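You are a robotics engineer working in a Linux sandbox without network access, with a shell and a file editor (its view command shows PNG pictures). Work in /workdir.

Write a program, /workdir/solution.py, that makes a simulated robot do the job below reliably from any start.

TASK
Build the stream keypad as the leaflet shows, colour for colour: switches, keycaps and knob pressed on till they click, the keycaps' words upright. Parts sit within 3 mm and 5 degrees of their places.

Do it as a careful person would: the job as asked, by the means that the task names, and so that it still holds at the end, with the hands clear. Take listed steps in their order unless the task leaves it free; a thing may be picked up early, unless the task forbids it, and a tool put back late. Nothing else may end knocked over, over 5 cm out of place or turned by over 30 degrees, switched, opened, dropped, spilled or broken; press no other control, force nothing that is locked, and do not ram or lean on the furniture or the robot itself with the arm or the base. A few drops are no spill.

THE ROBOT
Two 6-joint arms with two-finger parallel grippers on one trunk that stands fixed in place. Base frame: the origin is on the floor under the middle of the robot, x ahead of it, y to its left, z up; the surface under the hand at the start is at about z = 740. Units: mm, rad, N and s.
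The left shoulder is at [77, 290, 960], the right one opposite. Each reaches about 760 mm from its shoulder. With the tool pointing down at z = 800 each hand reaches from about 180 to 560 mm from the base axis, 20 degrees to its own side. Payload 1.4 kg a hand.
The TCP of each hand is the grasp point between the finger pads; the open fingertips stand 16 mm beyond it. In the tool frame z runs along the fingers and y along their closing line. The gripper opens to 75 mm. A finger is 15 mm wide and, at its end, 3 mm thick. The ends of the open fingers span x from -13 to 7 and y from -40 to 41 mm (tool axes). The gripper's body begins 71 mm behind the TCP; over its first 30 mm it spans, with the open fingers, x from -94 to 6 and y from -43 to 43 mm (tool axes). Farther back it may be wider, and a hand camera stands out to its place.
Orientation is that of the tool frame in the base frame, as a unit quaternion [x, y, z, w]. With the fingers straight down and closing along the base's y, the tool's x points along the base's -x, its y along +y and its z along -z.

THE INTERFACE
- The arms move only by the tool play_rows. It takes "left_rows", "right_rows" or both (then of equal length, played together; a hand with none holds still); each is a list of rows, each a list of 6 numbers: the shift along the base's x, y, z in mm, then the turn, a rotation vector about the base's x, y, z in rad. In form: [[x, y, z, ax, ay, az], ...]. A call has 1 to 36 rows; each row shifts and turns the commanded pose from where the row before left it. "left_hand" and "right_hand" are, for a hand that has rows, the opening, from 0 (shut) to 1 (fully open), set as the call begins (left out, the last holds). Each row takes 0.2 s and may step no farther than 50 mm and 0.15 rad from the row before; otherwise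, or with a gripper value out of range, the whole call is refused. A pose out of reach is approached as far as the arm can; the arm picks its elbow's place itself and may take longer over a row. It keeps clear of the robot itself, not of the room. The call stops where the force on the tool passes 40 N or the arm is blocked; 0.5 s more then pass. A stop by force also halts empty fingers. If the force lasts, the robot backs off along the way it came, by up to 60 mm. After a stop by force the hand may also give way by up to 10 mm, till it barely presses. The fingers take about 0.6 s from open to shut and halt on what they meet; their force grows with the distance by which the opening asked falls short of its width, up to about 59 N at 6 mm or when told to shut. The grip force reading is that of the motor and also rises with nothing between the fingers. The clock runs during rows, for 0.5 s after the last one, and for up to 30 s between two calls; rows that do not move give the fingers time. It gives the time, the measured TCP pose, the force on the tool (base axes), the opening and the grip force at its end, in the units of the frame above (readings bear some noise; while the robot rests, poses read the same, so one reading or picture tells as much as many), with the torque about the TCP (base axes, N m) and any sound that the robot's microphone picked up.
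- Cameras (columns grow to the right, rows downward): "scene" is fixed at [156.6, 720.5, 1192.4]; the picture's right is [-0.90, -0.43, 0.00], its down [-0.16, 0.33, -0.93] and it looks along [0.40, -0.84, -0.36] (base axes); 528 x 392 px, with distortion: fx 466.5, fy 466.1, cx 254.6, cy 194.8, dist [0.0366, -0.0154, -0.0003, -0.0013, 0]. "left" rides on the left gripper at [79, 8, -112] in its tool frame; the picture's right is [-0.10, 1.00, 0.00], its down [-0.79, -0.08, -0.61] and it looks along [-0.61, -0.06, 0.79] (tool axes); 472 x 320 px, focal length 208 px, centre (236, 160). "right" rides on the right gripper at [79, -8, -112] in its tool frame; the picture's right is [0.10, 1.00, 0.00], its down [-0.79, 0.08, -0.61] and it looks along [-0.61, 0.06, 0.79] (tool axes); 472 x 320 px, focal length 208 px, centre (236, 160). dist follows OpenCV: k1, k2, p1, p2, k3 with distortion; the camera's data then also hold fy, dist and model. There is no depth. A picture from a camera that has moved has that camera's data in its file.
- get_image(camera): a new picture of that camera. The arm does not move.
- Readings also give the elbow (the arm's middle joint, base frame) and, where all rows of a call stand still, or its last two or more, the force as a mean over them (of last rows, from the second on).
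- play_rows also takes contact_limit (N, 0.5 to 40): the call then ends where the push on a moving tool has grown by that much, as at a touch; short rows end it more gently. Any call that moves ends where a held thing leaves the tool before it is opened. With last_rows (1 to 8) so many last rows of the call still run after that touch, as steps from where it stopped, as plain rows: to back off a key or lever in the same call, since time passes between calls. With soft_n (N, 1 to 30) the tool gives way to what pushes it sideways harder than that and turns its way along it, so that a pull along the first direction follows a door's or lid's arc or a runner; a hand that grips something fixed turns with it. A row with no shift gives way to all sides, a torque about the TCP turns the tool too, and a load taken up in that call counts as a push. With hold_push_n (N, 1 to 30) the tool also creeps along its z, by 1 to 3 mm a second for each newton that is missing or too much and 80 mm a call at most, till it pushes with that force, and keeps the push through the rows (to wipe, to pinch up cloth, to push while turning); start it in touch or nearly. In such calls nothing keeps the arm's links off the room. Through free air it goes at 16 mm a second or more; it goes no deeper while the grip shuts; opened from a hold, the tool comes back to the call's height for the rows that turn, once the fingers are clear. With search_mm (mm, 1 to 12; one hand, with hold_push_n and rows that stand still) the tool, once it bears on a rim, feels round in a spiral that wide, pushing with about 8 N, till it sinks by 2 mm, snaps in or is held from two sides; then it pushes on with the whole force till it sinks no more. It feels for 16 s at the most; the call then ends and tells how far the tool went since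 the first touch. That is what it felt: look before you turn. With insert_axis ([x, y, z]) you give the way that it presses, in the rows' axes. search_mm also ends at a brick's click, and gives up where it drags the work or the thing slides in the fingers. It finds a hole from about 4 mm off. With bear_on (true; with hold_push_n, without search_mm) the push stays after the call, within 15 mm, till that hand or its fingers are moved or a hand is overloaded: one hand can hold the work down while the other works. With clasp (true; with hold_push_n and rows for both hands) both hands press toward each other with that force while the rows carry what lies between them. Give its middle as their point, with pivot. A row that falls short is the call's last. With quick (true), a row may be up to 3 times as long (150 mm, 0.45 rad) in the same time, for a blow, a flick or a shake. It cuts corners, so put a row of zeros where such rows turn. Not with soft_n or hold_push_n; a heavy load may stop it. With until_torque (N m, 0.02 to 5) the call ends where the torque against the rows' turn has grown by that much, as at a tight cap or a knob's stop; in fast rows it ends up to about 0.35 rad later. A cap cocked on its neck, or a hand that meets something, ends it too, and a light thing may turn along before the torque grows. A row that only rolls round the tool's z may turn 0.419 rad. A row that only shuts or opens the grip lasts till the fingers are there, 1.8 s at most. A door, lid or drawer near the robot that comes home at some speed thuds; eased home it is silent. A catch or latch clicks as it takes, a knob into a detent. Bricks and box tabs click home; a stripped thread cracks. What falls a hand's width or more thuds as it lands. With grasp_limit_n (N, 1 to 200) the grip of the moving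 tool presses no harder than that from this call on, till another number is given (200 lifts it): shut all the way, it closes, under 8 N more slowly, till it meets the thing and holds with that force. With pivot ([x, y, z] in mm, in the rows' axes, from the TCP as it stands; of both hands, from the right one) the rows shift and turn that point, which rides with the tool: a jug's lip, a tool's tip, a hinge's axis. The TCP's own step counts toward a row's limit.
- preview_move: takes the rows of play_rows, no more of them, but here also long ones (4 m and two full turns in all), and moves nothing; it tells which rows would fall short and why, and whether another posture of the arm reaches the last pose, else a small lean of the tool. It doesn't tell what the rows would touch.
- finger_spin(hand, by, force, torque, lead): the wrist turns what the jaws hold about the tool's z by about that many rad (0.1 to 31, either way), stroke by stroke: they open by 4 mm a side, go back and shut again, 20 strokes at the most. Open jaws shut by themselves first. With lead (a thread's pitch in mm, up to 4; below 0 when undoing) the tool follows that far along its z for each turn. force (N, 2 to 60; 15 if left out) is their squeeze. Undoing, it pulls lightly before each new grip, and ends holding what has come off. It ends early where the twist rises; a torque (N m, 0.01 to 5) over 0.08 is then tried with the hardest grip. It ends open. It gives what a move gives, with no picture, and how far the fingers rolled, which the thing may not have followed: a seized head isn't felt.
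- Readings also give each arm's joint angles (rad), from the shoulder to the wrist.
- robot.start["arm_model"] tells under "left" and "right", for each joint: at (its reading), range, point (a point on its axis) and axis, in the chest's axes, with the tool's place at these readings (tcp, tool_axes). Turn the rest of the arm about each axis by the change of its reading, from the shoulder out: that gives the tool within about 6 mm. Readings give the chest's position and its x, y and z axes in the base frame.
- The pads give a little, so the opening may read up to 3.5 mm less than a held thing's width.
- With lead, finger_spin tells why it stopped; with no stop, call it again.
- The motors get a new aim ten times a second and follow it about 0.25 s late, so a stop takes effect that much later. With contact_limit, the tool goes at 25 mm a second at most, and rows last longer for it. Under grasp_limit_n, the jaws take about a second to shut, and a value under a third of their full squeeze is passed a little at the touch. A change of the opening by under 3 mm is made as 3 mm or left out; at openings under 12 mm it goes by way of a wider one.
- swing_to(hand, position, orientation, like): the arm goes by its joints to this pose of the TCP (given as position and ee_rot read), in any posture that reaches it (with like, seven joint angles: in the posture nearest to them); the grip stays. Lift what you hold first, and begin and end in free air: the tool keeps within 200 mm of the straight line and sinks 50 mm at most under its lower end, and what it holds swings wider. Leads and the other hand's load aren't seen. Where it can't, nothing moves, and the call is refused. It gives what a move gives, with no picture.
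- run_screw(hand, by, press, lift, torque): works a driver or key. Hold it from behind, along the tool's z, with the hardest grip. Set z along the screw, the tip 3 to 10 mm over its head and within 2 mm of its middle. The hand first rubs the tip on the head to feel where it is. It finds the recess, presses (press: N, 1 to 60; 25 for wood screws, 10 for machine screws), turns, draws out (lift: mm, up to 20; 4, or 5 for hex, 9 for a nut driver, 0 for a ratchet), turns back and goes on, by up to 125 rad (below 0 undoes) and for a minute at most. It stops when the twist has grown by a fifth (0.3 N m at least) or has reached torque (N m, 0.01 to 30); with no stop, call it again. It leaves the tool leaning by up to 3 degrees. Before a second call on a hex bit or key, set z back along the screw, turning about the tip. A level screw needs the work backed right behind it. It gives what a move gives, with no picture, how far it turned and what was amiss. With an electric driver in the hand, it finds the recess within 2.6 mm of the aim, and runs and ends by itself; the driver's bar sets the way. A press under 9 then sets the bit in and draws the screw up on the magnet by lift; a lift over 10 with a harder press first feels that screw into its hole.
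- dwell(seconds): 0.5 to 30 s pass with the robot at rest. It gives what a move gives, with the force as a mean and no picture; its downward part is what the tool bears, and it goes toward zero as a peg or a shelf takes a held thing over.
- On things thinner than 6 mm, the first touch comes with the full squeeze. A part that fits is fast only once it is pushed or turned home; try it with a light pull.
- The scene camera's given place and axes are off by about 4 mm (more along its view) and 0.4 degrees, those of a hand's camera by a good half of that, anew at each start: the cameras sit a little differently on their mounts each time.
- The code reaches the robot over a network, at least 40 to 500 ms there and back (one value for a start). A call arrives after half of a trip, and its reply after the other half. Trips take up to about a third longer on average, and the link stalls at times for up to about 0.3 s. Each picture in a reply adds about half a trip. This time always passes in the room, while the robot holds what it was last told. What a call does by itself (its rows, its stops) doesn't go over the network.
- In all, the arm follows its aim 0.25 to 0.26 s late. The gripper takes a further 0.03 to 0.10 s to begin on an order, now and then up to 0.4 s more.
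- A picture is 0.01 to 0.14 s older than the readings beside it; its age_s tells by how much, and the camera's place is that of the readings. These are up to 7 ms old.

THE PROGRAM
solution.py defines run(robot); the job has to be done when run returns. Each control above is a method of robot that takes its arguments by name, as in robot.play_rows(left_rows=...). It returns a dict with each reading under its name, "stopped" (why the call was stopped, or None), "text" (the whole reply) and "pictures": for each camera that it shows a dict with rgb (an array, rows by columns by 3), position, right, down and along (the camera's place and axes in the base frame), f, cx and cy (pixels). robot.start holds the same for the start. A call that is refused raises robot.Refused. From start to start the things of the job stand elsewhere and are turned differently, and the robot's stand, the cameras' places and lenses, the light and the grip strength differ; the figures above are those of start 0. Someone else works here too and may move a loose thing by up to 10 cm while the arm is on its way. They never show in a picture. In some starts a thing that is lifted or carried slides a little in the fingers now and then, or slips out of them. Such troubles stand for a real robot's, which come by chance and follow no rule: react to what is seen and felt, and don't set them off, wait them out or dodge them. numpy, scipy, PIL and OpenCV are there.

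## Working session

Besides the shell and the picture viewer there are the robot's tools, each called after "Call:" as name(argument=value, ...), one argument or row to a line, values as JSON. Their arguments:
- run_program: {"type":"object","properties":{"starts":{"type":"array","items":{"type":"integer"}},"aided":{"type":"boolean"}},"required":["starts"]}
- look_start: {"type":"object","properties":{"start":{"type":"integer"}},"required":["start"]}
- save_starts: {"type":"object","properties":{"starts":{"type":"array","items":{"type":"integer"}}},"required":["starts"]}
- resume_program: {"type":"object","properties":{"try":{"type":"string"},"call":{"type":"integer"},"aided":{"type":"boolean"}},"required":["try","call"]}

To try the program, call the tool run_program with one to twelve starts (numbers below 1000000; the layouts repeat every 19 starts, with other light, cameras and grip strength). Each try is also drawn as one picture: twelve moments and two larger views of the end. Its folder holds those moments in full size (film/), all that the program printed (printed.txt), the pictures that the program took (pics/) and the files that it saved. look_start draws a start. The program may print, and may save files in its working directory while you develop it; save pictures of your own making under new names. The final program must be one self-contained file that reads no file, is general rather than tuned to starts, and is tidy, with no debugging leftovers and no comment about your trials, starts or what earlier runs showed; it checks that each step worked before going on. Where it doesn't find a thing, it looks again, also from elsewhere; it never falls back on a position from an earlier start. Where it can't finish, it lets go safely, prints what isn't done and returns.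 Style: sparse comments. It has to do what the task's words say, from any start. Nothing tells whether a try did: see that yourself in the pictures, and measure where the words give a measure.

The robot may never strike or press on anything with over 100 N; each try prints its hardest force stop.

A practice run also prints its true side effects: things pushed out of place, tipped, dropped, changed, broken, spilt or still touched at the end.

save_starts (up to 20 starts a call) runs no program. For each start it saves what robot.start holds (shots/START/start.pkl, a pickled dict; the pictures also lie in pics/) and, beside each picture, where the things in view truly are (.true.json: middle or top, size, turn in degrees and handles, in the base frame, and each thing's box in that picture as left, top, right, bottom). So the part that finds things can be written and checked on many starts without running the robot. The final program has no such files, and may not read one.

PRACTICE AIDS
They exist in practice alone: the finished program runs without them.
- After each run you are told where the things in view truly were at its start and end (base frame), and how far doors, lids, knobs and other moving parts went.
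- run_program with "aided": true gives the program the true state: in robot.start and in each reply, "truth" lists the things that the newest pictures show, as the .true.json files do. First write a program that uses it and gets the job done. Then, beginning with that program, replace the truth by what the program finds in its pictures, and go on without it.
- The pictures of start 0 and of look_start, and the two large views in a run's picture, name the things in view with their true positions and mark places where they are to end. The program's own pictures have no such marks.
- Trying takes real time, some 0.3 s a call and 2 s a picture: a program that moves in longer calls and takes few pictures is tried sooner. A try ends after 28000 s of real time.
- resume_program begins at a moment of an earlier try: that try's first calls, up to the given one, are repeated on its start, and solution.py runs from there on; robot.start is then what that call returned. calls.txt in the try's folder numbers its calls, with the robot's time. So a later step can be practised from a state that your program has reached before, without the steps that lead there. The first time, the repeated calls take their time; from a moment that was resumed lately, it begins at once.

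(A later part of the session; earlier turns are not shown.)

```bash
cd /workdir && cat src/flat.py src/bench.py
```

```text
TABLE, MAT, RIM, CASE_TOP = 740.0, 749.0, 757.0, 769.1
ROW, PITCH, SHAFT = -17.5, 24.0, 88.0
PLATE, HOLE, RAILS = (86.0, 14.0, 5.0), 7.1, 757.0
SOCKETS, PINS = ROW + PITCH * (np.arange(6) - 2.5), (ROW - 78, ROW + 78)

BOARD_EDGES = np.vstack(
    [flipped(outline(0, -0.5, 268.2, 153, MAT, LIGHT, 10, trim=5, sigma=0.6))]
    + [edge((u, -148, MAT), (u, 148, MAT), LIGHT, 12, line=True) for u in range(-250, 251, 50)]
    + [edge((-262, v, MAT), (262, v, MAT), LIGHT, 12, line=True) for v in range(-100, 101, 50)])
CASE_OUTLINE = outline(0, 0, 108.9, 38.9, CASE_TOP, LIGHT, 6, trim=5, sigma=0.8)
CASE_EDGES = np.vstack([CASE_OUTLINE, outline(ROW, 0, 86.55, 16.4, CASE_TOP, GREEN, 4)]
                       + [outline(u, 0, 6.75, 6.75, CASE_TOP, LIGHT, 4, line=True) for u in SOCKETS])


def frame(place):
    return rot([0, 0, place[2]]), np.array([place[0], place[1], 0.0])


def placed(points, place):
    R, t = frame(place)
    return np.asarray(points, float) @ R.T + t


def plate_edges(eye, low, holes):
    """The plate's outline, which is vague where a side shows, and the rims that hide a hole's wall from eye."""
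    (a, b, thick), out = PLATE, []
    corners = [(-a, -b), (a, -b), (a, b), (-a, b)]
    for i, near in enumerate((eye[1] < -b, eye[0] > a, eye[1] > b, eye[0] < -a)):
        z = low + thick * (0.5 if near else 1)
        out.append(edge((*corners[i], z), (*corners[i - 3], z), BRASS, 4, sigma=1.5 if near else 0.35)[1:-1])
    for u in SOCKETS[holes] - ROW:
        rim = flipped(outline(u, 0, HOLE, HOLE, low + thick, BRASS, 3, trim=2.5))
        near = [eye[1] < -HOLE, eye[0] > u + HOLE, eye[1] > HOLE, eye[0] < u - HOLE]
        out.append(rim[np.repeat(near, len(rim) // 4)])
    return np.vstack(out)


def seated_edges(eye):
    """The case with the plate on it, which hides the far edge of the circuit board."""
    side = np.sign(eye[1])
    near = edge((ROW + 84 * side, 16.4 * side, CASE_TOP), (ROW - 84 * side, 16.4 * side, CASE_TOP), GREEN, 4)
    plate = plate_edges(eye - [ROW, 0, 0], CASE_TOP, np.arange(6))
    return np.vstack([CASE_OUTLINE, near, moved(plate, np.eye(3), [ROW, 0, 0])])


def usable(edges, reach):
    """Thin lines are sought only from close by, vague edges only from afar."""
    return edges[((edges[:, 7] == 0) | (reach < 4.5)) & ((edges[:, 8] < 1.2) | (reach > 2.5))]


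def seek_rectangle(view, score, z, a, b, band, turns):
    """The best place for a level rectangle of half sides a and b that scores higher than its surround."""
    cell = 4.0 if a > 150 else 2.0
    x, y = np.meshgrid(np.arange(150, 900, cell), np.arange(-500, 600, cell))
    points = np.stack([x, y, np.full_like(x, z)], -1)
    pixels = view.pixel(points)
    known = (sample(view.gripper, pixels) == 0) & (pixels > 1).all(-1) & (pixels < view.size - 2).all(-1)
    level = sample(score.astype(np.float32), pixels) * known
    n = int((np.hypot(a, b) + band) / cell)
    dx, dy = np.meshgrid(*[np.arange(-n, n + 1) * cell] * 2)
    best = (-np.inf, None)
    for turn in turns:
        c, s = np.cos(turn), np.sin(turn)
        out = np.maximum(np.abs(c * dx + s * dy) - a, np.abs(c * dy - s * dx) - b)
        kernel = np.where(np.abs(out) < band, -np.sign(out), 0).astype(np.float32)
        reply = cv2.filter2D(level, -1, kernel / np.abs(kernel).sum(), borderType=cv2.BORDER_CONSTANT)
        k = np.unravel_index(reply.argmax(), reply.shape)
        if reply[k] > best[0]:
            best = (float(reply[k]), np.array([x[k], y[k], turn]))
    return best


def register(belief, view, things, reaches, offset=0):
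    """Corrects the belief by the edges in one picture. things(view) lists name, edges and mask for each thing.
    Gives, for each, how many samples were in view and how many of them fit."""
    arm, prior, info = view.arm, belief.mean.copy(), np.linalg.inv(belief.cov)
    own = slice(belief.slot[arm.name].start, belief.slot[arm.name + " play"].stop)
    belief.mean = prior + offset
    for reach in reaches:
        arm.place_camera(view)
        found = []
        for name, edges, hidden in things(view):
            edges = usable(edges, reach)
            found.append((name, edges, *find_edges(view, moved(edges, *frame(belief[name])), reach, hidden)))
        loose = max(1.0, reach / 2.5)
        for _ in range(4):
            rate = arm.place_camera(view)
            A, b, tally = info.copy(), info @ (belief.mean - prior), {}
            for name, edges, pixels, normal, weight, seen in found:
                points = placed(edges[:, :3], belief[name])
                miss = ((view.pixel(points) - pixels) * normal).sum(1)
                g = pixel_rate(view, points, normal)
                J = np.zeros((len(g), len(prior)))
                J[:, own] = -np.c_[g, np.cross(points - view.p, g)] @ rate
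                J[:, belief.slot[name]] = np.c_[g[:, :2], np.cross(points - frame(belief[name])[1], g)[:, 2]]
                w = 0.25 * weight / loose ** 2 / (1 + (miss / (0.7 * loose)) ** 2) ** 2
                A += J.T @ (J * w[:, None])
                b += J.T @ (w * miss)
                tally[name] = (int(seen.sum()), int(((np.abs(miss) < 0.8) & (weight > 0)).sum()))
            belief.mean = belief.mean - np.linalg.solve(A, b)
    arm.place_camera(view)
    view.found = found
    return tally, np.linalg.inv(A)


def fit_plate(view, p, R, sigma, hidden, reaches=(6, 4, 3, 2)):
    """The plate's pose in all six ways from one picture, and the share of its edges that fit."""
    x, sigma = np.zeros(6), np.array(sigma, float)
    for reach in reaches:
        S = rot(x[3:]) @ R
        edges = usable(plate_edges((view.at - p - x[:3]) @ S, 0, np.arange(6)), reach)
        pixels, normal, weight, seen = find_edges(view, moved(edges, S, p + x[:3]), reach, hidden)
        loose = max(1.0, reach / 2.5)
        for _ in range(4):
            arms = edges[:, :3] @ (rot(x[3:]) @ R).T
            miss = ((view.pixel(arms + p + x[:3]) - pixels) * normal).sum(1)
            g = pixel_rate(view, arms + p + x[:3], normal)
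            J = np.c_[g, np.cross(arms, g)]
            w = 0.25 * weight / loose ** 2 / (1 + (miss / (0.7 * loose)) ** 2) ** 2
            x -= np.linalg.solve(J.T @ (J * w[:, None]) + np.diag(sigma ** -2), J.T @ (w * miss) + x / sigma ** 2)
    return p + x[:3], rot(x[3:]) @ R, ((np.abs(miss) < 0.8) & (weight > 0)).sum() / max(seen.sum(), 40)


class Bench:
    """The arms, and what is known of the board, the case, the plate and the parts."""
    SAFE = CASE_TOP + 45
    LOOKOUTS = ((440, 130, 940, -10, 22), (330, 230, 900, 0, -5), (400, 60, 880, -25, 5), (470, 230, 870, -40, 15),
                (240, 130, 880, -10, -5))

    def __init__(self, robot):
        self.robot, self.belief = robot, Belief()
        self.arms = [Arm(name, robot, self.belief) for name in ("left", "right")]
        self.plate, self.plate_low = "unseen", RAILS
        self.loose, self.mounted = [], []

    def on_case(self, u, v=0.0, height=0.0):
        return placed([u, v, CASE_TOP + height], self.belief["case"]), frame(self.belief["case"])[0]

    def rim_hulls(self):
        sides = [(s * 271.5, 0, 3.5, 160) for s in (-1, 1)] + [(u, s * 156.5, 25, 3.5) for s in (-1, 1) for u in range(-250, 251, 50)]
        return [placed(box(*side, TABLE, RIM), self.belief["board"]) for side in sides]

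    def plate_hull(self):
        if self.plate == "seated":
            return [placed(box(ROW, 0, *PLATE[:2], CASE_TOP, CASE_TOP + PLATE[2]), self.belief["case"])]
        low = self.plate_low
        return [placed(box(0, 0, *PLATE[:2], low, low + PLATE[2]), self.belief["plate"])] * (self.plate == "loose")

    def hulls(self, loose=True):
        """The corners of the parts that are loose or mounted."""
        out = [part.points() for part in self.loose if loose]
        for colour, solid in self.mounted:
            p, R = self.on_case(SEATS[colour, solid], 0, solid.seat)
            out.append(solid.points @ R.T + p)
        return out

    def things(self, view):
        b, hulls = self.belief, {}
        hidden = view.gripper | cover(view, self.hulls(), 2)
        if "case" in b.slot:
            hulls["case"] = placed(box(0, 0, 110, 40, MAT, CASE_TOP), b["case"])
        if self.plate == "loose":
            hulls["plate"] = self.plate_hull()[0]
        over = cover(view, [hulls["plate"]], 2) if self.plate == "loose" and self.plate_low > RAILS else 0
        out = [("board", BOARD_EDGES, hidden | cover(view, hulls.values(), 2))]
        if "case" in hulls:
            R, t = frame(b["case"])
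            out.append(("case", seated_edges((view.at - t) @ R) if self.plate == "seated" else CASE_EDGES, hidden | over))
        if "plate" in hulls:
            R, t = frame(b["plate"])
            under = cover(view, [hulls["case"]]) if self.plate_low <= RAILS else 0
            out.append(("plate", plate_edges((view.at - t) @ R, self.plate_low, np.arange(6)), hidden | under))
        return out

    def fit(self, view, reaches=(5, 3, 2)):
        view.tally, self.belief.cov = register(self.belief, view, self.things, reaches)
        return view

    def best_fit(self, view, trials, reaches):
        """Fits from each pair of prior and offset, and keeps what explains most."""
        b, tried = self.belief, []
        for prior, offset in trials:
            b.mean = prior
            tally, cov = register(b, view, self.things, reaches, offset)
            tried.append((sum(2 * good - seen for seen, good in tally.values()), b.mean, cov, tally))
        _, b.mean, b.cov, view.tally = max(tried, key=lambda t: t[0])
        view.arm.place_camera(view)

    def fit_anew(self, view, tries=40, reaches=(26, 16, 10, 6, 4, 3, 2)):
        """Fits a picture that may be far off, from random draws of the belief."""
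        mean, root = self.belief.mean, np.linalg.cholesky(self.belief.cov)
        draws = np.random.default_rng(0).normal(size=(tries, len(mean))) @ root.T
        self.best_fit(view, [(mean, draw * min(k / 5, 1.5)) for k, draw in enumerate(draws)], reaches)

    def fit_thing(self, view, name, guesses):
        trials = []
        for guess in guesses:
            self.belief.reset(name, guess, [8, 8, 0.06])
            trials.append((self.belief.mean.copy(), 0))
        self.best_fit(view, trials, (6, 4, 3, 2))

    def look(self, arm, reaches=(5, 3, 2)):
        view = self.fit(arm.look(), reaches)
        note(self, view)
        return view

    def nudged(self, size=1.0):
        """The case and the board may have slid a little."""
        for name in ("case", "board"):
            self.belief.fade(name, 1, size * np.array([0.5, 0.5, 0.003]))

    def ground(self, points):
        R, t = frame(self.belief["board"])
        return np.where((np.abs(((points - t) @ R)[..., :2]) < (275, 160)).all(-1), MAT, TABLE)

    def blocks(self, skip=None):
        """All that stands above the table and the mat, as boxes: centres, axes and half sizes."""
        b, level = self.belief, []
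        for s, pin in zip((-1, 1), PINS):
            level += [("board", s * 271.5, 0, 3.5, 160, TABLE, RIM), ("board", 0, s * 156.5, 275, 3.5, TABLE, RIM),
                      ("board", s * 48, 95, 2.5, 20, MAT, RAILS), ("case", pin, 0, 2.5, 2.5, MAT, CASE_TOP + 7)]
        level += [("case", 0, 0, 110, 40, MAT, CASE_TOP), ("case", SHAFT, 0, 3, 3, MAT, CASE_TOP + 14)]
        if self.plate == "loose":
            level.append(("plate", 0, 0, *PLATE[:2], self.plate_low, self.plate_low + PLATE[2]))
        if self.plate == "seated":
            level.append(("case", ROW, 0, *PLATE[:2], MAT, CASE_TOP + PLATE[2]))
        for colour, solid in self.mounted:
            top = CASE_TOP + solid.seat + min(solid.height, 12.3 if solid is SWITCH else 20)
            level.append(("case", SEATS[colour, solid], 0, solid.half - 0.5, solid.half - 0.5, MAT, top))
        out = [(placed([u, v, (low + high) / 2], b[name]), frame(b[name])[0], (du, dv, (high - low) / 2))
               for name, u, v, du, dv, low, high in level if name != skip]
        out += [(part.middle(), part.R, (part.solid.half, part.solid.half, part.solid.height / 2))
                for part in self.loose if part is not skip]
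        return [np.array(column) for column in zip(*out)]

    def raised(self, arm, q, points):
        """The joints with the tool lifted from q as far as travel needs."""
        p, R = arm.model(q, np.zeros(3))[:2]
        rise = max(0, self.SAFE - p[2] - (points @ R[2]).min())
        while stand_gap(p + rise * UP, R) < 20:
            rise += 10
        p, R, _ = arm.kin.forward(q)
        return arm.kin.inverse(p + rise * UP, R, q)[0]

    def travel(self, arm, p, R, opening=None, alone=True):
        """Goes up, across by the joints and down to a pose; slowly with a load."""
        other = self.arms[arm is self.arms[0]]
        if alone and not other.parked:
            self.park(other)
        points = np.vstack([gripper_points(75), arm.hold.points if arm.hold else np.zeros((0, 3))])
        pace, start, end = 18 if arm.hold else 45, arm.q, arm.joints(p, R, arm.seed(p))
        steps = int(np.abs(end - start).max() / 0.12) + 1
        path = [start]
        for q in [self.raised(arm, start + (end - start) * k / steps, points) for k in range(steps + 1)] + [end]:
            far = np.linalg.norm(arm.kin.forward(q)[0] - arm.kin.forward(path[-1])[0])
            n = int(np.ceil(max(far, np.abs(q - path[-1]).max() * 250) / pace - 0.02))
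            path += list(np.linspace(path[-1], q, n + 1)[1:])
        arm.go(p, R, path + [end], opening=opening)

    def park(self, arm):
        self.travel(arm, np.array([260, arm.side * 380, 940.0]), tool_axes(0), alone=False)
        arm.parked = True

    def lookout(self, arm, x, y, z, yaw, lean):
        self.travel(arm, np.array([x, arm.side * y, z], float), tool_axes(arm.side * yaw * DEG, lean * DEG), 75)
        return arm.look()

    def calibrate(self):
        """Looks over the bench with each hand, and finds the cameras' places, the arms' errors and the flat things."""
        b, views = self.belief, []
        for arm in self.arms:
            own = [self.lookout(arm, *pose) for pose in self.LOOKOUTS]
            arm.fit_mount(own)
            views += own
        for i, view in enumerate(views):
            arm = view.arm
            arm.place_camera(view)
            b.reset(arm.name + " play", 0, arm.PLAY)
            if i == 0:
                self.find_board(view)
            if i % len(self.LOOKOUTS) == 0:
                self.fit_anew(view)
            else:
                self.fit(view, (12, 8, 5, 3, 2))
        nearer = views[0 if b["board"][1] > 0 else len(self.LOOKOUTS)]
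        self.fit(nearer)
        self.find_case(nearer)
        self.find_plate(nearer)
        for view in views:
            b.reset(view.arm.name + " play", 0, view.arm.PLAY)
            note(self, self.fit(view, (6, 4, 3, 2)))
        for arm in self.arms:
            b.reset(arm.name + " play", 0, arm.PLAY)
        return views

    def find_board(self, view):
        light = view.image.mean(2)
        table = np.percentile(light[:130], 80)
        dark = np.clip((0.75 * table - light) / (0.15 * table), -1, 1)
        _, place = seek_rectangle(view, dark, MAT, 268, 153, 30, np.arange(-110, -69, 2) * DEG)
        self.belief.reset("board", place, [40, 50, 0.1])

    def on_board(self, view):
        return cover(view, [placed(box(0, 0, 262, 150, MAT, CASE_TOP), self.belief["board"])]) > 0

    def find_case(self, view):
        inside, light = self.on_board(view), view.image.mean(2)
        mat = np.median(light[inside & (view.gripper == 0)])
        pale = np.clip((view.image[..., 1] - 1.3 * mat) / (0.2 * mat), -1, 1) * inside
        _, (x, y, turn) = seek_rectangle(view, pale, CASE_TOP, 109, 39, 10, np.arange(0, 180, 2) * DEG)
        guesses = [(x + u * np.cos(t), y + u * np.sin(t), t) for t in (turn, turn - np.pi) for u in (-7, 0, 7)]
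        self.fit_thing(view, "case", guesses)

    def find_plate(self, view):
        brass = np.clip((view.image @ MIXES[BRASS] - 45) / 15, -1, 1) * self.on_board(view)
        brass = cv2.morphologyEx(brass.astype(np.float32), cv2.MORPH_CLOSE, np.ones((9, 9)))
        _, (x, y, turn) = seek_rectangle(view, brass, self.plate_low + 4, *PLATE[:2], 12, np.arange(-180, 0, 3) * DEG)
        guesses = [(x + u * np.cos(turn), y + u * np.sin(turn), turn) for u in range(-32, 33, 8)]
        self.plate = "loose"
        self.fit_thing(view, "plate", guesses)


def gap(points, blocks):
    """The least distance from the points to the boxes; below 0 inside."""
    centres, axes, halves = blocks
    out = np.abs((points - centres[:, None]) @ axes) - halves[:, None]
    return (np.linalg.norm(np.maximum(out, 0), axis=2) + np.minimum(out.max(2), 0)).min()
```

```bash
cd /workdir && cat src/solid.py src/word.py src/scout.py src/scout0.py
```

```text
class Solid:
    """A stack of convex pieces about z, each given as rings of half width and height. The fingers take it down to
    low above its bottom; over the case its bottom meets its seat's rim at entry and clicks home at seat."""

    def __init__(self, name, sides, pieces, grey, rests, width, low, entry, seat):
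        self.name, self.sides, self.width, self.low, self.entry, self.seat = name, sides, width, low, entry, seat
        turns = (np.arange(sides) + 0.5) * 2 * np.pi / sides
        corner = np.c_[np.cos(turns), np.sin(turns)] / (np.cos(np.pi / 4) if sides == 4 else 1)
        points, self.faces, self.span, self.grey, i = [], [], [], [], np.arange(sides)
        for number, rings in enumerate(pieces):
            first, n = len(points), len(self.faces)
            points += [(*(c * half), z) for half, z in rings for c in corner]
            self.faces += [first + i[::-1], first + sides * (len(rings) - 1) + i]
            for ring in range(first, first + sides * (len(rings) - 1), sides):
                self.faces += [ring + np.array([k, (k + 1) % sides, (k + 1) % sides + sides, k + sides]) for k in i]
            self.span += [(rings[0][1] + rings[-1][1]) / 2] * (len(self.faces) - n)
            self.grey += [number in grey] * (len(self.faces) - n)
        self.points, self.span, self.grey = np.array(points), np.array(self.span), np.array(self.grey)
        self.rests = np.array(rests) * DEG
        a, b, c = (self.points[[f[k] for f in self.faces]] for k in range(3))
        self.normals = np.cross(b - a, c - b)
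        self.normals /= np.linalg.norm(self.normals, axis=1, keepdims=True) + 1e-9
        self.levels = (self.normals * a).sum(1)
        self.half, self.height = max(half for rings in pieces for half, _ in rings), self.points[:, 2].max()
        self.middle = UP * self.height / 2

    def showing(self, eye):
        """The faces that look toward eye, from the back to the front."""
        order = np.argsort(-np.abs(self.span - eye[2]), kind="stable")
        return order[(self.normals @ eye > self.levels)[order]]


SWITCH = Solid("switch", 4, [[(7, 0), (7, 4.8)], [(7.65, 4.8), (7.65, 5.6)], [(7.27, 5.6), (7.05, 11.6), (6.1, 12.3)],
                             [(3.4, 12.3), (3.4, 12.5)], [(1.3, 12.5), (1.3, 16.7)]], (0, 3), (0, 97), 14.2, 7.3, 5.0, 0.0)
KEYCAP = Solid("keycap", 4, [[(8.75, 0), (7.45, 11)]], (), (0, 97, 180), 16.8, 3.2, 16.5, 12.0)
KNOB = Solid("knob", 16, [[(11.3, 0), (11.3, 15.6), (10.4, 16.7)]], (), (0, 90, 180), 21.2, 6.0, 14.0, 2.0)
LEAFLET = ([(c, SWITCH, u) for c, u in zip(("red", "yellow", "blue", "green", "purple", "orange"), SOCKETS)]
           + [(c, KEYCAP, u) for c, u in zip(("white", "green", "orange", "red", "blue", "yellow"), SOCKETS)]
           + [("teal", KNOB, SHAFT)])
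SEATS = {(colour, solid): u for colour, solid, u in LEAFLET}


HUES = {"red": 1, "orange": 21, "yellow": 45, "green": 135, "teal": 178, "blue": 221, "purple": 272}


def tinted(image, colour):
    """How clearly each pixel has one of the HUES, from 0 to 1."""
    hue, saturation, value = cv2.split(cv2.cvtColor(image, cv2.COLOR_RGB2HSV))
    off = np.abs((hue[..., None] - np.float32(list(HUES.values())) + 180) % 360 - 180)
    own = (off.argmin(-1) == list(HUES).index(colour)) & (off.min(-1) < 28)
    return own * np.clip((value * (saturation - 0.24) - 2) / (0.14 * value + 2), 0, 1)


class Part:
    """A small part: p is the middle of its bottom, and a keycap's word stands upright along its y."""

    def __init__(self, colour, p):
        self.colour, self.p, self.R, self.solid, self.known = colour, np.array(p, float), np.eye(3), KNOB, False
        self.word = np.zeros(4)

    def __str__(self):
        return "%s %s" % (self.colour, self.solid.name)

    def middle(self):
        return self.p + self.R @ self.solid.middle

    def points(self):
        return self.solid.points @ self.R.T + self.p


class Patch:
    """The piece of a picture round a part of some colour, with which drawings of a solid are compared."""
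    FINE = 3

    def __init__(self, view, colour, middle, hidden, radius=15):
        pixels = view.pixel(middle + radius * np.r_[view.axes.T, -view.axes.T])
        self.low = np.floor(pixels.min(0) - 4).astype(int).clip(0, view.size - 8)
        high = np.ceil(pixels.max(0) + 4).astype(int).clip(self.low + 8, view.size)
        window = np.s_[self.low[1]:high[1], self.low[0]:high[0]]
        self.view, self.image, self.free = view, view.image[window], (hidden[window] == 0).astype(np.float32)
        self.white, self.scale = colour == "white", view.f[0] / np.linalg.norm(middle - view.at)
        light = np.log(self.image.min(2) + 8)
        bright = np.clip((light - np.median(light) - 0.1) / 0.2, 0, 1)
        own = np.zeros_like(light) if self.white else tinted(self.image, colour) * self.free
        tint = np.einsum("yx,yxc->c", own, self.image) + 1e-3
        self.tint, self.plain = tint / tint.max(), self.free * (1 - cv2.dilate(own, None))
        if self.white:
            bright = cv2.morphologyEx(bright, cv2.MORPH_CLOSE, np.ones((5, 5)))
            gains = 0.3 * bright, 2 * bright - 1
        else:
            gains = 2 * own - 1, own + np.maximum(own, bright) - 1
        self.gains = (np.dstack(gains) * self.free[..., None]).astype(np.float32)

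    def match(self, solid, p, R, reach):
        """The pixel shift at which the solid's sides and top best cover its colour, and the area that they explain."""
        top = solid.normals @ R[2] > 0.6
        shades = np.c_[~solid.grey & ~top, ~solid.grey & top, top * 0, top * 0] * 255
        drawn, n = self.draw(solid, p, R, shades)[..., :2] / 255, int(reach * self.scale)
        score = cv2.matchTemplate(np.pad(self.gains, ((n, n), (n, n), (0, 0))), drawn, cv2.TM_CCORR)
        return np.array(cv2.minMaxLoc(score)[3]) - n, score.max() / self.scale ** 2

    def draw(self, solid, p, R, colours):
        h, w = self.free.shape
        canvas = np.zeros((h * self.FINE, w * self.FINE, 4), np.uint8)
        pixels = self.view.pixel(solid.points @ R.T + p) - self.low
        pixels = np.round(((pixels + 0.5) * self.FINE - 0.5).clip(-2000, 2000) * 16).astype(np.int32)
        for k in solid.showing((self.view.at - p) @ R):
            cv2.fillConvexPoly(canvas, pixels[solid.faces[k]], colours[k].tolist(), shift=4)
        canvas = cv2.resize(canvas.astype(np.float32), (w, h), interpolation=cv2.INTER_AREA)
        return cv2.GaussianBlur(canvas, (5, 5), 0.7)

    def allowed(self, colours, grey, glossy):
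        """The nearest colours that faces can have: grey, or the part's tint with some glare."""
        light = colours.mean(1, keepdims=True)
        if self.white:
            return light + (colours - light).clip(-0.1 * light, 0.1 * light)
        chroma = self.tint - self.tint.mean()
        share = (colours @ chroma / (chroma @ chroma + 1e-6))[:, None]
        full = light / self.tint.mean()
        share = share.clip(full * np.where(grey | glossy, 0, 0.7)[:, None], full * np.where(grey, 0.15, 1.4)[:, None])
        return light + share * chroma

    def paint(self, solid, p, R, weight, spread):
        """Finds the colours of the faces and of the ground that best explain the picture."""
        faces = solid.showing((self.view.at - p) @ R)
        shares = []
        for k in range(0, len(faces), 4):
            colours = np.zeros((len(solid.faces), 4))
            colours[faces[k:k + 4], np.arange(len(faces[k:k + 4]))] = 255
            shares.append(self.draw(solid, p, R, colours) / 255)
        shares = np.concatenate(shares, 2)[..., :len(faces)]
        self.filled = shares.sum(2)
        outside = self.plain * (1 - self.filled).clip(0, 1) ** 12 + 1e-6
        stack = np.dstack([self.image * outside[..., None], outside])
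        stack = cv2.GaussianBlur(stack, (0, 0), spread) + 0.01 * cv2.blur(stack, (31, 31))
        self.ground = stack[..., :3] / stack[..., 3:]
        A, w = shares.reshape(-1, len(faces)), weight.reshape(-1, 1)
        rest = (self.image - (1 - self.filled[..., None]) * self.ground).reshape(-1, 3)
        mean = (w * self.filled.reshape(-1, 1) * rest).sum(0) / ((w.ravel() * self.filled.ravel() ** 2).sum() + 1e-6)
        best = np.linalg.solve(A.T @ (A * w) + 0.3 * np.eye(len(faces)), A.T @ (rest * w) + 0.3 * mean).clip(1, 255)
        self.colours = np.tile(np.r_[mean, 255], (len(solid.faces), 1))
        self.colours[faces, :3] = self.allowed(best, solid.grey[faces], solid.normals[faces] @ R[2] > 0.6)

    def miss(self, solid, p, R):
        drawn = self.draw(solid, p, R, self.colours)
        return self.image - drawn[..., :3] - (1 - drawn[..., 3:] / 255) * self.ground


class Fit:
    """A solid that rests on a floor, fitted to patches. It moves along ways, each a shift and a turn of one
    standard deviation, and has a place of its own in each patch, within slack."""

    def __init__(self, patches, solid, middle, R, floor, ways, slack=4.0):
        self.patches, self.solid, self.floor, self.axes = patches, solid, floor, R
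        self.first, self.weights = np.tile(middle, (len(patches), 1)), [patch.free for patch in patches]
        self.x, self.ways = np.zeros(len(ways) + 2 * len(patches)), np.zeros((len(patches), len(ways) + 2 * len(patches), 6))
        self.ways[:, :len(ways)] = ways
        for i in range(len(patches)):
            self.ways[i, len(ways) + 2 * i:][:2] = np.eye(6)[:2] * slack

    def pose(self, i, probe=0):
        d = self.x @ self.ways[i] + probe
        R = rot(d[3:]) @ self.axes
        p = self.first[i] + d[:3] - R @ self.solid.middle
        return np.r_[p[:2], self.floor - (self.solid.points @ R[2]).min()], R

    def align(self, reach):
        self.area = 0
        for i, patch in enumerate(self.patches):
            p, R = self.pose(i)
            shift, area = patch.match(self.solid, p, R, reach)
            middle = p + R @ self.solid.middle
            self.first[i] += patch.view.on_level(patch.view.pixel(middle) + shift, middle[2]) - middle
            self.area += area / len(self.patches)
        return self

    def refine(self, rounds):
        probes = np.diag([0.3, 0.3, 0.3, 0.04, 0.04, 0.04])
        for k in range(rounds + 1):
            A, b, self.cost = np.eye(len(self.x)), self.x.copy(), 0
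            for i, (patch, ways) in enumerate(zip(self.patches, self.ways)):
                patch.paint(self.solid, *self.pose(i), self.weights[i], 4.0 if k < rounds / 2 else 2.5)
                miss = patch.miss(self.solid, *self.pose(i))
                size = (miss ** 2).sum(2) / (0.15 * patch.image.mean() + 6) ** 2
                self.weights[i] = patch.free / (1 + size / 3)
                self.cost += float((patch.free * np.log1p(size)).sum()) / patch.scale ** 2 / len(self.patches)
                if k < rounds:
                    used = probes[np.abs(ways).max(0) > 0]
                    J = [(patch.miss(self.solid, *self.pose(i, e)) - patch.miss(self.solid, *self.pose(i, -e))).ravel()
                         / (2 * e.sum()) for e in used]
                    J = ways @ np.sign(used).T @ J / 25
                    Jw = J * np.repeat(self.weights[i].ravel(), 3)
                    A, b = A + Jw @ J.T, b + Jw @ miss.ravel() / 25
            if k < rounds:
                step = 1.4 * np.linalg.solve(A, b)
                self.x = self.x - step / max(1, np.linalg.norm(step @ self.ways * [1, 1, 1, 8, 8, 8], axis=1).max() / 1.5)
        self.poses = [self.pose(i) for i in range(len(self.patches))]
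        self.p, self.R = np.mean([p for p, _ in self.poses], 0), self.poses[0][1]
        return self.align(0)


WORDS = {"white": "MIC", "green": "CAM", "orange": "GAME", "red": "LIVE", "blue": "CHAT", "yellow": "CLIP"}
BOW = [(61, 13), (53, 7), (38, 5), (21, 9), (12, 22), (11, 36), (12, 50), (21, 63), (38, 67), (53, 64), (61, 56)]
LETTERS = {"A": (72, [(8, 3), (36, 68), (64, 3)], [(20, 22), (52, 22)]),
           "C": (72, BOW),
           "E": (67, [(58, 6), (14, 6), (14, 66), (56, 66)], [(14, 37), (53, 37)]),
           "G": (78, [(45, 32), (66, 32), (66, 14)] + BOW[1:]),
           "H": (72, [(14, 3), (14, 68)], [(58, 3), (58, 68)], [(14, 37), (58, 37)]),
           "I": (28, [(14, 3), (14, 68)]),
           "L": (61, [(14, 68), (14, 6), (54, 6)]),
           "M": (83, [(13, 3), (13, 67), (20, 67), (41, 5), (63, 67), (70, 67), (70, 3)]),
           "P": (67, [(14, 3), (14, 66), (44, 66), (55, 59), (55, 40), (44, 32), (14, 32)]),
           "T": (54, [(23, 3), (23, 66)], [(-1, 66), (48, 66)]),
           "V": (67, [(7, 68), (33, 3), (60, 68)])}
GRAIN = 0.25


@lru_cache(None)
def lettering(colour):
    """The word as it is printed on a keycap, with a pixel for each GRAIN and its rows running up."""
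    word, pale = WORDS[colour], colour in ("green", "red", "blue")
    canvas, width = np.zeros((640, 640), np.uint8), sum(LETTERS[letter][0] for letter in word)
    scale, left = 12.9 / GRAIN * 10 / width, -width / 2
    for letter in word:
        strokes = [np.int32((np.array(stroke) + (left, -36)) * scale + 320) for stroke in LETTERS[letter][1:]]
        cv2.polylines(canvas, strokes, False, 255, round((16 if pale else 12) * scale))
        left += LETTERS[letter][0]
    return cv2.resize(canvas.astype(np.float32), (64, 64), interpolation=cv2.INTER_AREA) * (1 if pale else -1)


def read_word(view, colour, p, R):
    """How well the word fits a keycap's top for each quarter turn of the keycap."""
    steps = (np.arange(68) - 33.5) * GRAIN
    top, scores = p + R[:, 2] * (KEYCAP.height + 0.4), np.zeros(4)
    for turn in range(4):
        axes = (R @ rot(UP * turn * np.pi / 2))[:, :2].T
        pixels = view.pixel(top + np.stack(np.meshgrid(steps, steps[16:-16]), -1) @ axes)
        hidden = sample(view.fingers, pixels[8:-8, 8:-8]).any() or pixels.min() < 0 or pixels[..., 0].max() > view.size[0]
        if hidden or unit(view.at - top) @ R[:, 2] < 0.3:
            return np.zeros(4)
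        spread = np.exp(-((pixels[10:27, 26:43] - pixels[18, 34]) ** 2).sum(-1) / 0.8)
        pattern = cv2.filter2D(lettering(colour), -1, spread / spread.sum())[20:-20, 7:-7]
        fit = cv2.matchTemplate(sample(view.image, pixels).mean(2), pattern, cv2.TM_CCOEFF_NORMED).max()
        scores[turn] = -np.log(1.02 - max(fit, 0) ** 2)
    return scores


class Scout:
    """Finds the small parts by their colours, and their kinds and poses by fitting their solids."""
    CELL = 3.0
    GRID = np.moveaxis(np.mgrid[170:800:CELL, -480:480:CELL, 0:1], 0, -1)[:, :, 0]

    def __init__(self, bench, plan):
        self.bench, self.plan = bench, plan

    def evidence(self, view, colour, grid):
        """How much each point of a grid looks like a part of this colour, and how well the view shows it."""
        bench, b = self.bench, self.bench.belief
        hulls = bench.hulls(loose=False)
        if colour in ("white", "green"):
            hulls.append(placed(box(0, 0, 110, 40, MAT, CASE_TOP + 2), b["case"]))
        if colour in ("white", "yellow", "orange"):
            hulls += bench.plate_hull() + bench.rim_hulls()
        points = grid + UP * (bench.ground(grid) + 8)[..., None]
        pixels = view.pixel(points)
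        known = (sample(view.gripper, pixels) == 0) & (pixels > 0).all(-1) & (pixels < view.size - 1).all(-1)
        known &= ((points - view.at) @ view.axes[:, 2] > 30) & (grid[..., 0] < b["board"][0] + 190)
        free = sample(cover(view, hulls, 2), pixels) == 0
        if colour == "white":
            light = np.log(sample(view.image.min(2), pixels) + 8)
            ground = cv2.morphologyEx(light, cv2.MORPH_OPEN, np.ones((11, 11)))
            vivid = sample(np.ptp(view.image, axis=2) / (view.image.max(2) + 8), pixels) * free > 0.38
            score = np.clip((light - ground - 0.12) / 0.2, 0, 1) * (cv2.dilate(np.uint8(vivid), np.ones((7, 7))) == 0)
        else:
            score = sample(tinted(view.image, colour).astype(np.float32), pixels)
            free &= cv2.dilate(np.uint8(cv2.blur(score * free, (25, 25)) > 0.42), np.ones((25, 25))) == 0
        score, known = (score * known * free).astype(np.float32), known.astype(np.float32)
        inner = cv2.blur(score, (5, 5))
        outer = (cv2.blur(score, (17, 17)) * 17 ** 2 - cv2.blur(score, (11, 11)) * 11 ** 2) / (17 ** 2 - 11 ** 2)
        near = np.minimum(220 / np.linalg.norm(points - view.at, axis=-1), 1.2) ** 3
        return inner - 2 * outer, cv2.blur(known, (5, 5)) ** 3 * near

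    def survey(self, views, colour, grid):
        scores, weights = np.array([self.evidence(view, colour, grid) for view in views]).swapaxes(0, 1)
        return (scores * weights).sum(0) / (weights.sum(0) + 0.05), weights.sum(0)

    def identify(self, part, views, solids):
        """The fits of these solids to the part, in all the ways it may lie, with the best first."""
        bench, fits = self.bench, []
        around = part.middle() * [1, 1, 0] + np.moveaxis(np.mgrid[-48:49:self.CELL, -48:49:self.CELL, 0:1], 0, -1)[:, :, 0]
        score = self.survey(views, part.colour, around)[0]
        score = cv2.GaussianBlur(score, (0, 0), 1) - (np.linalg.norm(around - around[16, 16], axis=-1) / 45) ** 2
        spot = around.reshape(-1, 3)[score.argmax()]
        floor = bench.ground(spot)
        spot[2] = floor + 8
        patches = [Patch(view, part.colour, spot, view.fingers, 18) for view in views]
        turns = np.diag([0, 0, 0, 0.2, 0.2, 0.2])[3:]
        for solid in solids:
            tried = []
            for tilt in (*solid.rests, 0.55, 1.1, 2.5):
                for turn in np.arange(0, 2 * np.pi / (solid.sides if tilt in (0, np.pi) else 1), np.pi / (6 if tilt else 12)):
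                    fit = Fit(patches, solid, spot, rot(UP * turn) @ rot([tilt, 0, 0]), floor, turns[2 * (tilt in solid.rests):])
                    fit.doubt = 0 if tilt == 0 else 5 if tilt in solid.rests else 10
                    tried.append(fit.align(8))
            tried.sort(key=lambda fit: fit.doubt - fit.area)
            chosen = []
            for fit in tried:
                if not any(other.axes[:, 2] @ fit.axes[:, 2] > 0.9 for other in chosen) and (len(chosen) < 4 or fit.doubt == 0):
                    chosen.append(fit)
            fits += [fit.refine(5) for fit in chosen]
        return sorted(fits, key=lambda fit: fit.doubt - fit.area + 0.1 * fit.cost)


class Scout:
    def __init__(self, bench, plan):
        self.bench, self.plan = bench, plan

    def note(self, views):
        B = self.bench; anchor(B)
        for key in SEATS:
            part = Part(key[0], [0, 0, 0]); part.solid = key[1]; self.from_truth(part); B.loose.append(part)

    def from_truth(self, part):
        t = self.bench.robot.known[part.colour, part.solid.name]
        c, yaw = to_mine(self.bench, t)
        part.p, part.R = np.r_[c[:2], t["foot_top_z"][0]], rot(UP * yaw)

    def find(self, colour, solid):
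        part = [p for p in self.bench.loose if (p.colour, p.solid) == (colour, solid)]
        if not part:
            part = [Part(colour, [0, 0, 0])]; part[0].solid = solid; self.bench.loose += part
            for arm in self.bench.arms: self.bench.fit(self.bench.lookout(arm, *self.bench.LOOKOUTS[2]))
        self.from_truth(part[0]); self.inspect(part[0]); return part[0]

    def inspect(self, part):
        options, used = self.plan.viewpoints(part.middle()), []
        for i in range(2):
            def cost(o):
                return o[0] + 0.7 * o[1].parked + sum(3 * max(0, 0.55 - np.linalg.norm(unit(o[2] + o[3] @ o[1].mount_at - part.middle()) - unit(v.at - part.middle()))) for v in used)
            _, arm, p, R = min(options, key=cost)
            self.bench.travel(arm, p, R, 60); used.append(self.bench.look(arm)); used[-1].meta["inspect"] = (part.colour, part.solid.name)
        self.from_truth(part)

    def track(self, part, view, hold=None):
        ways = np.diag([3, 3, 0.2, 0, 0, 0.1])[[0, 1, 2, 5]]
        if hold:
            p, R = hold.thing(view.p, view.R)
            across, turn = unit(view.R[:, 1] * [1, 1, 0]), rot(UP * rotvec(R @ part.R.T)[2])
            middle = part.middle() + across * ((p + R @ part.solid.middle - part.middle()) @ across)
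            part.R = turn @ part.R
            part.p = middle - part.R @ part.solid.middle
            ways = [np.r_[2 * np.cross(across, UP), 0, 0, 0], np.r_[0.3 * across, 0, 0, 0], np.r_[0, 0, 0, 0.01 * UP]]
        patch = Patch(view, part.solid, part.p, part.R, view.fingers).fit(part.p, part.R, ways, 8)
        dbg("  track", patch.p - part.p, "%.1f" % (rotvec(patch.R @ part.R.T)[2] / DEG), "cost %.0f" % patch.cost, view.tally)
        view.meta["track"] = (part.colour, part.solid.name, patch.p, patch.R, hold is not None)
        part.p, part.R = patch.p, patch.R
```

```bash
cd /workdir && cat src/plan.py src/dev.py
```

```text
class Planner:
    """Chooses arms, grips and resting places by their clearance and by how easily the arms reach them."""
    LEANS = np.array([-30, -20, -10, 0, 9, 17, 25, 33, 41, 49]) * DEG
    VARIANTS = sorted((0.12 * abs(shift) + 0.25 * rise + 0.15 * (10 - spare), shift, rise, spare)
                      for shift in (0, -2, 2, -4, 4, -6) for rise in (0, 1.5, 3) for spare in (10, 7, 5))

    def __init__(self, bench):
        self.bench, self.reserved = bench, []

    def crowding(self, p, R, opening, blocks, wanted=4.0):
        points = gripper_points(round(opening)) @ R.T + p
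        low = (points[:, 2] - self.bench.ground(points)).min()
        return 0.15 * max(wanted - gap(points, blocks), 0) ** 2 + 3 * max(1.7 - low, 0) ** 2

    def holds(self, part):
        """The ways to take a part, each with its cost, its opening and the tool's slant against the part's axis."""
        solid, blocks = part.solid, self.bench.blocks(part)
        for turn in range(solid.sides):
            own = part.R @ rot(UP * turn * 2 * np.pi / solid.sides)
            across = own[:, 1]
            down = unit(across * across[2] - UP)
            for lean in self.LEANS if abs(across[2]) < 0.6 else ():
                R = np.c_[np.cross(across, down), across, down] @ rot([0, -lean, 0])
                slant, best = np.arctan2(R[:, 2] @ own[:, 0], -R[:, 2] @ own[:, 2]), (9, None, None)
                for cost, shift, rise, spare in self.VARIANTS:
                    if cost >= best[0]:
                        break
                    tip = [np.clip(4.5 * slant, -2, 2) + shift, 0, solid.low + 5.9 * np.sin(min(abs(slant), 0.5)) + rise]
                    p, opening = part.p + own @ tip - R[:, 2] * TIP, 2 * solid.half + spare
                    cost += self.crowding(p, R, opening, blocks) + 2 * across[2] ** 2
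                    best = min(best, (cost, p, opening), key=lambda option: option[0])
                if best[1] is not None:
                    yield best[0], Hold((best[1], R), part.p, part.R, solid.points), best[2], slant

    def fitting(self, arm, part, hold):
        """The cost of mounting a part straight from this hold, and the part's turn on the case."""
        solid, best = part.solid, (np.inf, None)
        seat, axes = self.bench.on_case(SEATS[part.colour, solid], 0, solid.seat)
        for turn in np.arange(1 if solid is KEYCAP else solid.sides) * 2 * np.pi / solid.sides:
            p, R = hold.tool(seat, axes @ rot(UP * turn))
            if R[1, 1] > 0.7 and R[2, 2] < -0.75 and R[0, 2] > -0.1:
                cost = arm.effort(p, R) + max(arm.radius(seat) - 470, 0) / 90 + abs(R[0, 2] - 0.3)
                best = min(best, (cost, turn), key=lambda option: option[0])
        return best

    def spots(self, part, fitter):
        """Free places to put a part down, with their costs."""
        blocks, out = self.bench.blocks(part), []
        for x, y in product(range(280, 600, 20), range(-320, 321, 20)):
            spot = np.array([x, y, 0.0])
            spot[2] = self.bench.ground(spot)
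            room = min(gap(spot[None] + 3 * UP, group) for group in [blocks] + self.reserved)
            if room > 28:
                out.append((abs(fitter.radius(spot) - 390) / 120 + max(335 - x, 0) / 20 + max(45 - room, 0) / 20
                            + np.linalg.norm(spot - part.p) / 400, spot))
        return sorted(out, key=lambda option: option[0])[:90]

    def resting(self, arm, part, hold):
        """The cost and the tool's pose for putting a held part down so that it can best be taken again."""
        seat, axes = self.bench.on_case(SEATS[part.colour, part.solid])
        fitter, tries = min(self.bench.arms, key=lambda other: other.radius(seat)), []
        for lean, (price, spot) in product(self.LEANS, self.spots(part, fitter)):
            own = tool_axes(0, lean) @ hold.R
            tilt = np.arccos(np.clip(own[2, 2], -1, 1))
            if tilt < 35 * DEG:
                price, ahead = price + tilt / 0.4, heading(own[:, 1] * np.sign(axes[0, 1]))
            elif abs(tilt - 90 * DEG) < 20 * DEG:
                price, ahead = price + 5 + abs(own[2, 2]) * 2, heading(-own[:, 2])
            else:
                continue
            for turn in np.arange(-105, 106, 15) * DEG if arm.radius(spot) < 500 + 250 * lean else ():
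                yaw = arm.bearing(spot) + turn
                off = abs(wrap(yaw + ahead - fitter.bearing(spot))) * (part.solid is KEYCAP or tilt > 1)
                tries.append((price + 0.15 * abs(turn) + 0.3 * off + 2 * max(off - 0.7, 0), spot, yaw, lean))
        blocks, best = self.bench.blocks(part), (np.inf, None)
        for cost, spot, yaw, lean in sorted(tries, key=lambda option: option[0])[:500]:
            if cost > best[0] - 0.3:
                break
            R = tool_axes(yaw, lean)
            points = hold.points @ R.T
            p = spot - [*points.mean(0)[:2], points[:, 2].min()]
            cost += self.crowding(p, R, 2 * part.solid.half + 8, blocks)
            if cost < best[0]:
                best = min(best, (cost + arm.effort(p, R), (p, R)), key=lambda option: option[0])
        return best

    def taking(self, part, direct):
        """The arm, hold and opening for a part, and whether it can go straight onto the case from there."""
        straight, by_rest = [], []
        for cost, hold, opening, slant in self.holds(part):
            left = max(slant - 45 * DEG, -25 * DEG - slant, 0)
            backward = part.solid is KEYCAP and hold.R[0, 1] * self.bench.on_case(0)[1][0, 1] > 0.5
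            for arm in self.bench.arms:
                total = cost + arm.effort(*hold.tool(part.p, part.R))
                if total < np.inf:
                    fitting = self.fitting(arm, part, hold)[0] if direct else np.inf
                    straight.append((total + fitting, arm, hold, opening, True))
                    hint = min(left / 0.4, 5) + backward + 0.5 * abs(np.clip(slant, -0.5, 0.8) - 0.3)
                    by_rest.append((total + hint, total, arm, hold, opening))
        options = [option for option in straight if option[0] < np.inf]
        if min((option[0] for option in options), default=np.inf) > 2.5:
            for _, total, arm, hold, opening in sorted(by_rest, key=lambda option: option[0])[:6]:
                options.append((total + 2.5 + self.resting(arm, part, hold)[0], arm, hold, opening, False))
        best = min(options, key=lambda option: option[0], default=[np.inf])
        if best[0] == np.inf:
            raise Trouble("no grip reaches the %s %s" % (part.colour, part.solid.name))
        dbg("plan", part.colour, part.solid.name, "cost %.1f" % best[0], best[1].name, "direct" if best[4] else "via rest", "opening", best[3], "hold", best[2].p, "tool z", best[2].tool(part.p, part.R)[1][:, 2], "yaw %.0f" % (heading(best[2].tool(part.p, part.R)[1][:, 1]) / DEG - 90))
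        return best[1:]

    def post_grip(self, arm, goal):
        """How an arm best takes the shaft or a pin on its side of the case, to draw the case to the goal."""
        bench, options = self.bench, []
        centre, axes = bench.on_case(0)
        blocks = bench.blocks("case")
        for u, lean, turn in product((*PINS, SHAFT), np.arange(15, 53, 3) * DEG, (0, -0.2)):
            post = bench.on_case(u, 0, 4 if u == SHAFT else 2.3)[0]
            if (post - centre)[1] * arm.side > 0:
                yaw = arm.bearing(post) * (1 + turn)
                R = tool_axes(yaw, lean)
                p = post - rot(UP * yaw) @ [np.clip(4 * (0.8 - lean), 0, 2), 0, 0] - R @ [5.9, 0, TIP]
                hold = Hold((p, R), centre, axes, box(0, 0, 1, 1, 0, 1))
                ends = (p, R), hold.tool(frame(goal)[1] + CASE_TOP * UP, frame(goal)[0])
                options.append((sum(arm.effort(*end) + self.crowding(*end, 24, blocks) for end in ends)
                                + lean - 0.3 * (u == SHAFT), hold))
        cost, hold = min(options, key=lambda option: option[0])
        dbg("post grip", arm.name, "cost %.1f" % cost, hold.tool(centre, axes)[0], "lean %.0f" % (np.arccos(-hold.R[2, 2]) / DEG))
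        if cost == np.inf:
            raise Trouble("the %s arm does not reach the case" % arm.name)
        return hold

    def plate_grip(self, p, axes):
        """The arm, hold and opening for the plate at this pose, and whether that is its middle web."""
        bench, options = self.bench, []
        seat, seat_axes = bench.on_case(ROW)
        axes = axes @ rot(UP * np.pi * (axes[0, 1] < 0))
        seat_axes = seat_axes @ rot(UP * np.pi * (seat_axes[0, 1] < 0))
        blocks, depth = bench.blocks("plate"), 4.3
        for arm, u, lean in product(bench.arms, (0, -76.5, 76.5), np.arange(26, 54, 3) * DEG):
            R = axes @ tool_axes(np.pi / 2, lean)
            corner = p + axes @ [u, depth * (np.tan(lean) - 1 / np.tan(lean)) / 2, PLATE[2] - depth]
            tool = corner - R @ [5.9, 0, TIP], R
            hold = Hold(tool, p, axes, box(0, 0, *PLATE[:2], 0, PLATE[2]))
            cost = arm.effort(*tool) + lean + 8 * max(lean - 44 * DEG, 0) + 0.15 * max(-gap(gripper_points(30) @ R.T + tool[0] + 3 * UP, blocks), 0) ** 2
            cost += 3 if u else arm.effort(*hold.tool(seat, seat_axes)) + 20 * max(lean - 38 * DEG, 0)
            options.append((cost, arm, hold, 31 if u else 21, u == 0))
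        best = min(options, key=lambda option: option[0])
        dbg("plate grip", best[1].name, "cost %.1f" % best[0], best[4], "lean %.0f" % (np.arccos(-best[2].R[2, 2]) / DEG))
        if best[0] == np.inf:
            raise Trouble("no arm reaches the plate")
        return best[1:] + (axes,)

    def viewpoints(self, point, leans=(5, 15, 28, 40, 49)):
        """Poses from which a hand's camera sees a point from close by: cost, arm, pose."""
        blocks, out = self.bench.blocks(), []
        for arm, turn, lean in product(self.bench.arms, np.arange(-70, 71, 35) * DEG, np.array(leans) * DEG):
            R = tool_axes(arm.bearing(point) + turn, lean)
            sight, points = R @ [-0.24, 0, 0.97], gripper_points(60) @ R.T
            eye = R @ arm.mount_at
            distance = (eye[2] - points[:, 2].min() + 16) / -sight[2]
            while gap(points + point - sight * distance - eye, blocks) < 10 or stand_gap(point - sight * distance - eye, R) < 10:
                distance += 5
            p = point - sight * distance - eye
            out.append((arm.effort(p, R) + (distance - 110) / 40 + 0.6 * lean, arm, p, R))
        return [option for option in out if option[0] < np.inf]

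import pickle, time, builtins, copy, traceback
np.set_printoptions(precision=1, suppress=True, linewidth=200)
_out = open("out.txt", "w")
SPY = None
def dbg(*a):
    builtins.print(SPY.n if SPY else "", *a, file=_out, flush=True)
NAMES = {"keypad switch": SWITCH, "stream keycap": KEYCAP, "volume knob": KNOB}
ORDER = [(k[0], k[1].name) for i in range(6) for k in (LEAFLET[i], LEAFLET[6 + i])] + [("teal", "knob")]
def things_of(tr):
    return (tr["things"] if isinstance(tr, dict) else tr) or []
class Spy:
    def __init__(s, robot):
        s.r, s.start, s.Refused, s.log, s.truth, s.n, s.known, s.metas, s.shift = robot, robot.start, robot.Refused, [], [], 0, {}, [], None
        s.see(robot.start.get("truth"))
    def see(s, truth):
        if not truth: return
        s.truth = things_of(truth); small = [t for t in s.truth if t["name"] in NAMES]
        if len(small) == 13: s.known.update(zip(ORDER, small)); return
        if not s.known or not small: return
        # ordered matching by kind and distance
        n, m = len(small), 13; C = np.full((n + 1, m + 1), 1e9); C[0] = 0
        d = lambda i, j: 1e6 if NAMES[small[i]["name"]].name != ORDER[j][1] else np.sqrt(np.linalg.norm(np.subtract(small[i]["centre"], s.known[ORDER[j]]["centre"])))
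        for i in range(n):
            for j in range(m): C[i + 1, j + 1] = min(C[i + 1, j], C[i, j] + d(i, j))
        j = m
        for i in range(n, 0, -1):
            while C[i, j] == C[i, j - 1]: j -= 1
            s.known[ORDER[j - 1]] = small[i - 1]; j -= 1
    def __getattr__(s, name):
        if name.startswith("__"): raise AttributeError(name)
        def call(**kw):
            res = getattr(s.r, name)(**kw); s.n += 1
            s.see(res.get("truth"))
            s.log.append((name, kw, {k: v for k, v in res.items() if k not in ("truth", "pictures")}))
            return res
        return call
def truth(tr, name):
    return [x for x in things_of(tr) if x["name"] == name]
def tr(B, name):
    return [(t["centre"], t["yaw"], t["tilt"]) for t in truth(B.robot.truth, name)]
def mine(B, part):
    t = B.robot.known.get((part.colour, part.solid.name)); c = truth(B.robot.truth, "keypad case")
    if not t or not c: return ""
    c = c[0]; d = (np.array(t["centre"]) - c["centre"]) @ rot(UP * c["yaw"] * DEG)
    return "TRUE du %.0f dv %.0f h %.0f yaw %.0f tilt %.0f" % (d[0] - SEATS[part.colour, part.solid], d[1], t["foot_top_z"][0] - 769, wrap((t["yaw"] - c["yaw"]) * DEG) / DEG, t["tilt"])
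def note(B, view):
    if not hasattr(view, "meta"):
        view.meta = dict(n=view.n); B.robot.metas.append(view.meta)
    view.meta.update(arm=view.arm.name, at=view.at, axes=view.axes, f=view.f, c=view.c, p=view.p, R=view.R, width=view.width, tally=view.tally, truth=view.truth, known=view.known,
                     hold=view.arm.hold and (view.arm.hold.p, view.arm.hold.R, view.arm.hold.points), plate=(B.plate, B.plate_low), mounted=[(c, s.name) for c, s in B.mounted],
                     places={k: B.belief[k].copy() for k in ("board", "case", "plate") if k in B.belief.slot}, loose=[(p.colour, p.solid.name, p.p, p.R, p.known) for p in B.loose])
_look = Arm.look
def look2(self):
    v = _look(self); v.n, v.truth, v.known = SPY.n, SPY.truth, dict(SPY.known); return v
Arm.look = look2
class _P(pickle.Pickler):
    def persistent_id(s, o):
        if isinstance(o, Spy): return ("robot",)
        if isinstance(o, Solid): return ("cls", o.name.upper())
        if isinstance(o, type) and globals().get(o.__name__) is o and o.__module__ == Spy.__module__: return ("cls", o.__name__)
class _U(pickle.Unpickler):
    def persistent_load(s, k): return s.robot if k[0] == "robot" else globals()[k[1]]
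def ckpt(J, tag):
    r = J.bench.robot
    for a in J.bench.arms: a.reply = {}
    _P(open("ck_%s.pkl" % tag, "wb")).dump(dict(J=J, n=r.n, truth=r.truth, shift=r.shift, known=r.known)); dbg("CKPT", tag, r.n, "cpu %.0f" % time.process_time())
def resume(robot, path):
    u = _U(open("/workdir/runs/" + path, "rb")); u.robot = robot; d = u.load()
    robot.n, robot.truth, robot.shift, robot.known = d["n"], d["truth"], d["shift"], d["known"]
    return d["J"]
def to_mine(B, t):
    c, yaw = B.robot.shift; p = B.belief["board"]; d = p[2] - yaw
    return rot([0, 0, d]) @ (np.array(t["centre"]) - [c[0], c[1], 0]) + [p[0], p[1], 0], np.radians(t["yaw"]) + d
def anchor(B):
    t = (truth(B.robot.start["truth"], "keypad work board") or truth(B.robot.truth, "keypad work board"))[0]; B.robot.shift = (t["centre"], np.radians(t["yaw"]))
def run(robot):
    global SPY
    SPY = Spy(robot)
    try:
        main(SPY)
    except BaseException:
        dbg(traceback.format_exc())
    finally:
        pickle.dump(dict(log=SPY.log, metas=SPY.metas), open("log.pkl", "wb"))
```

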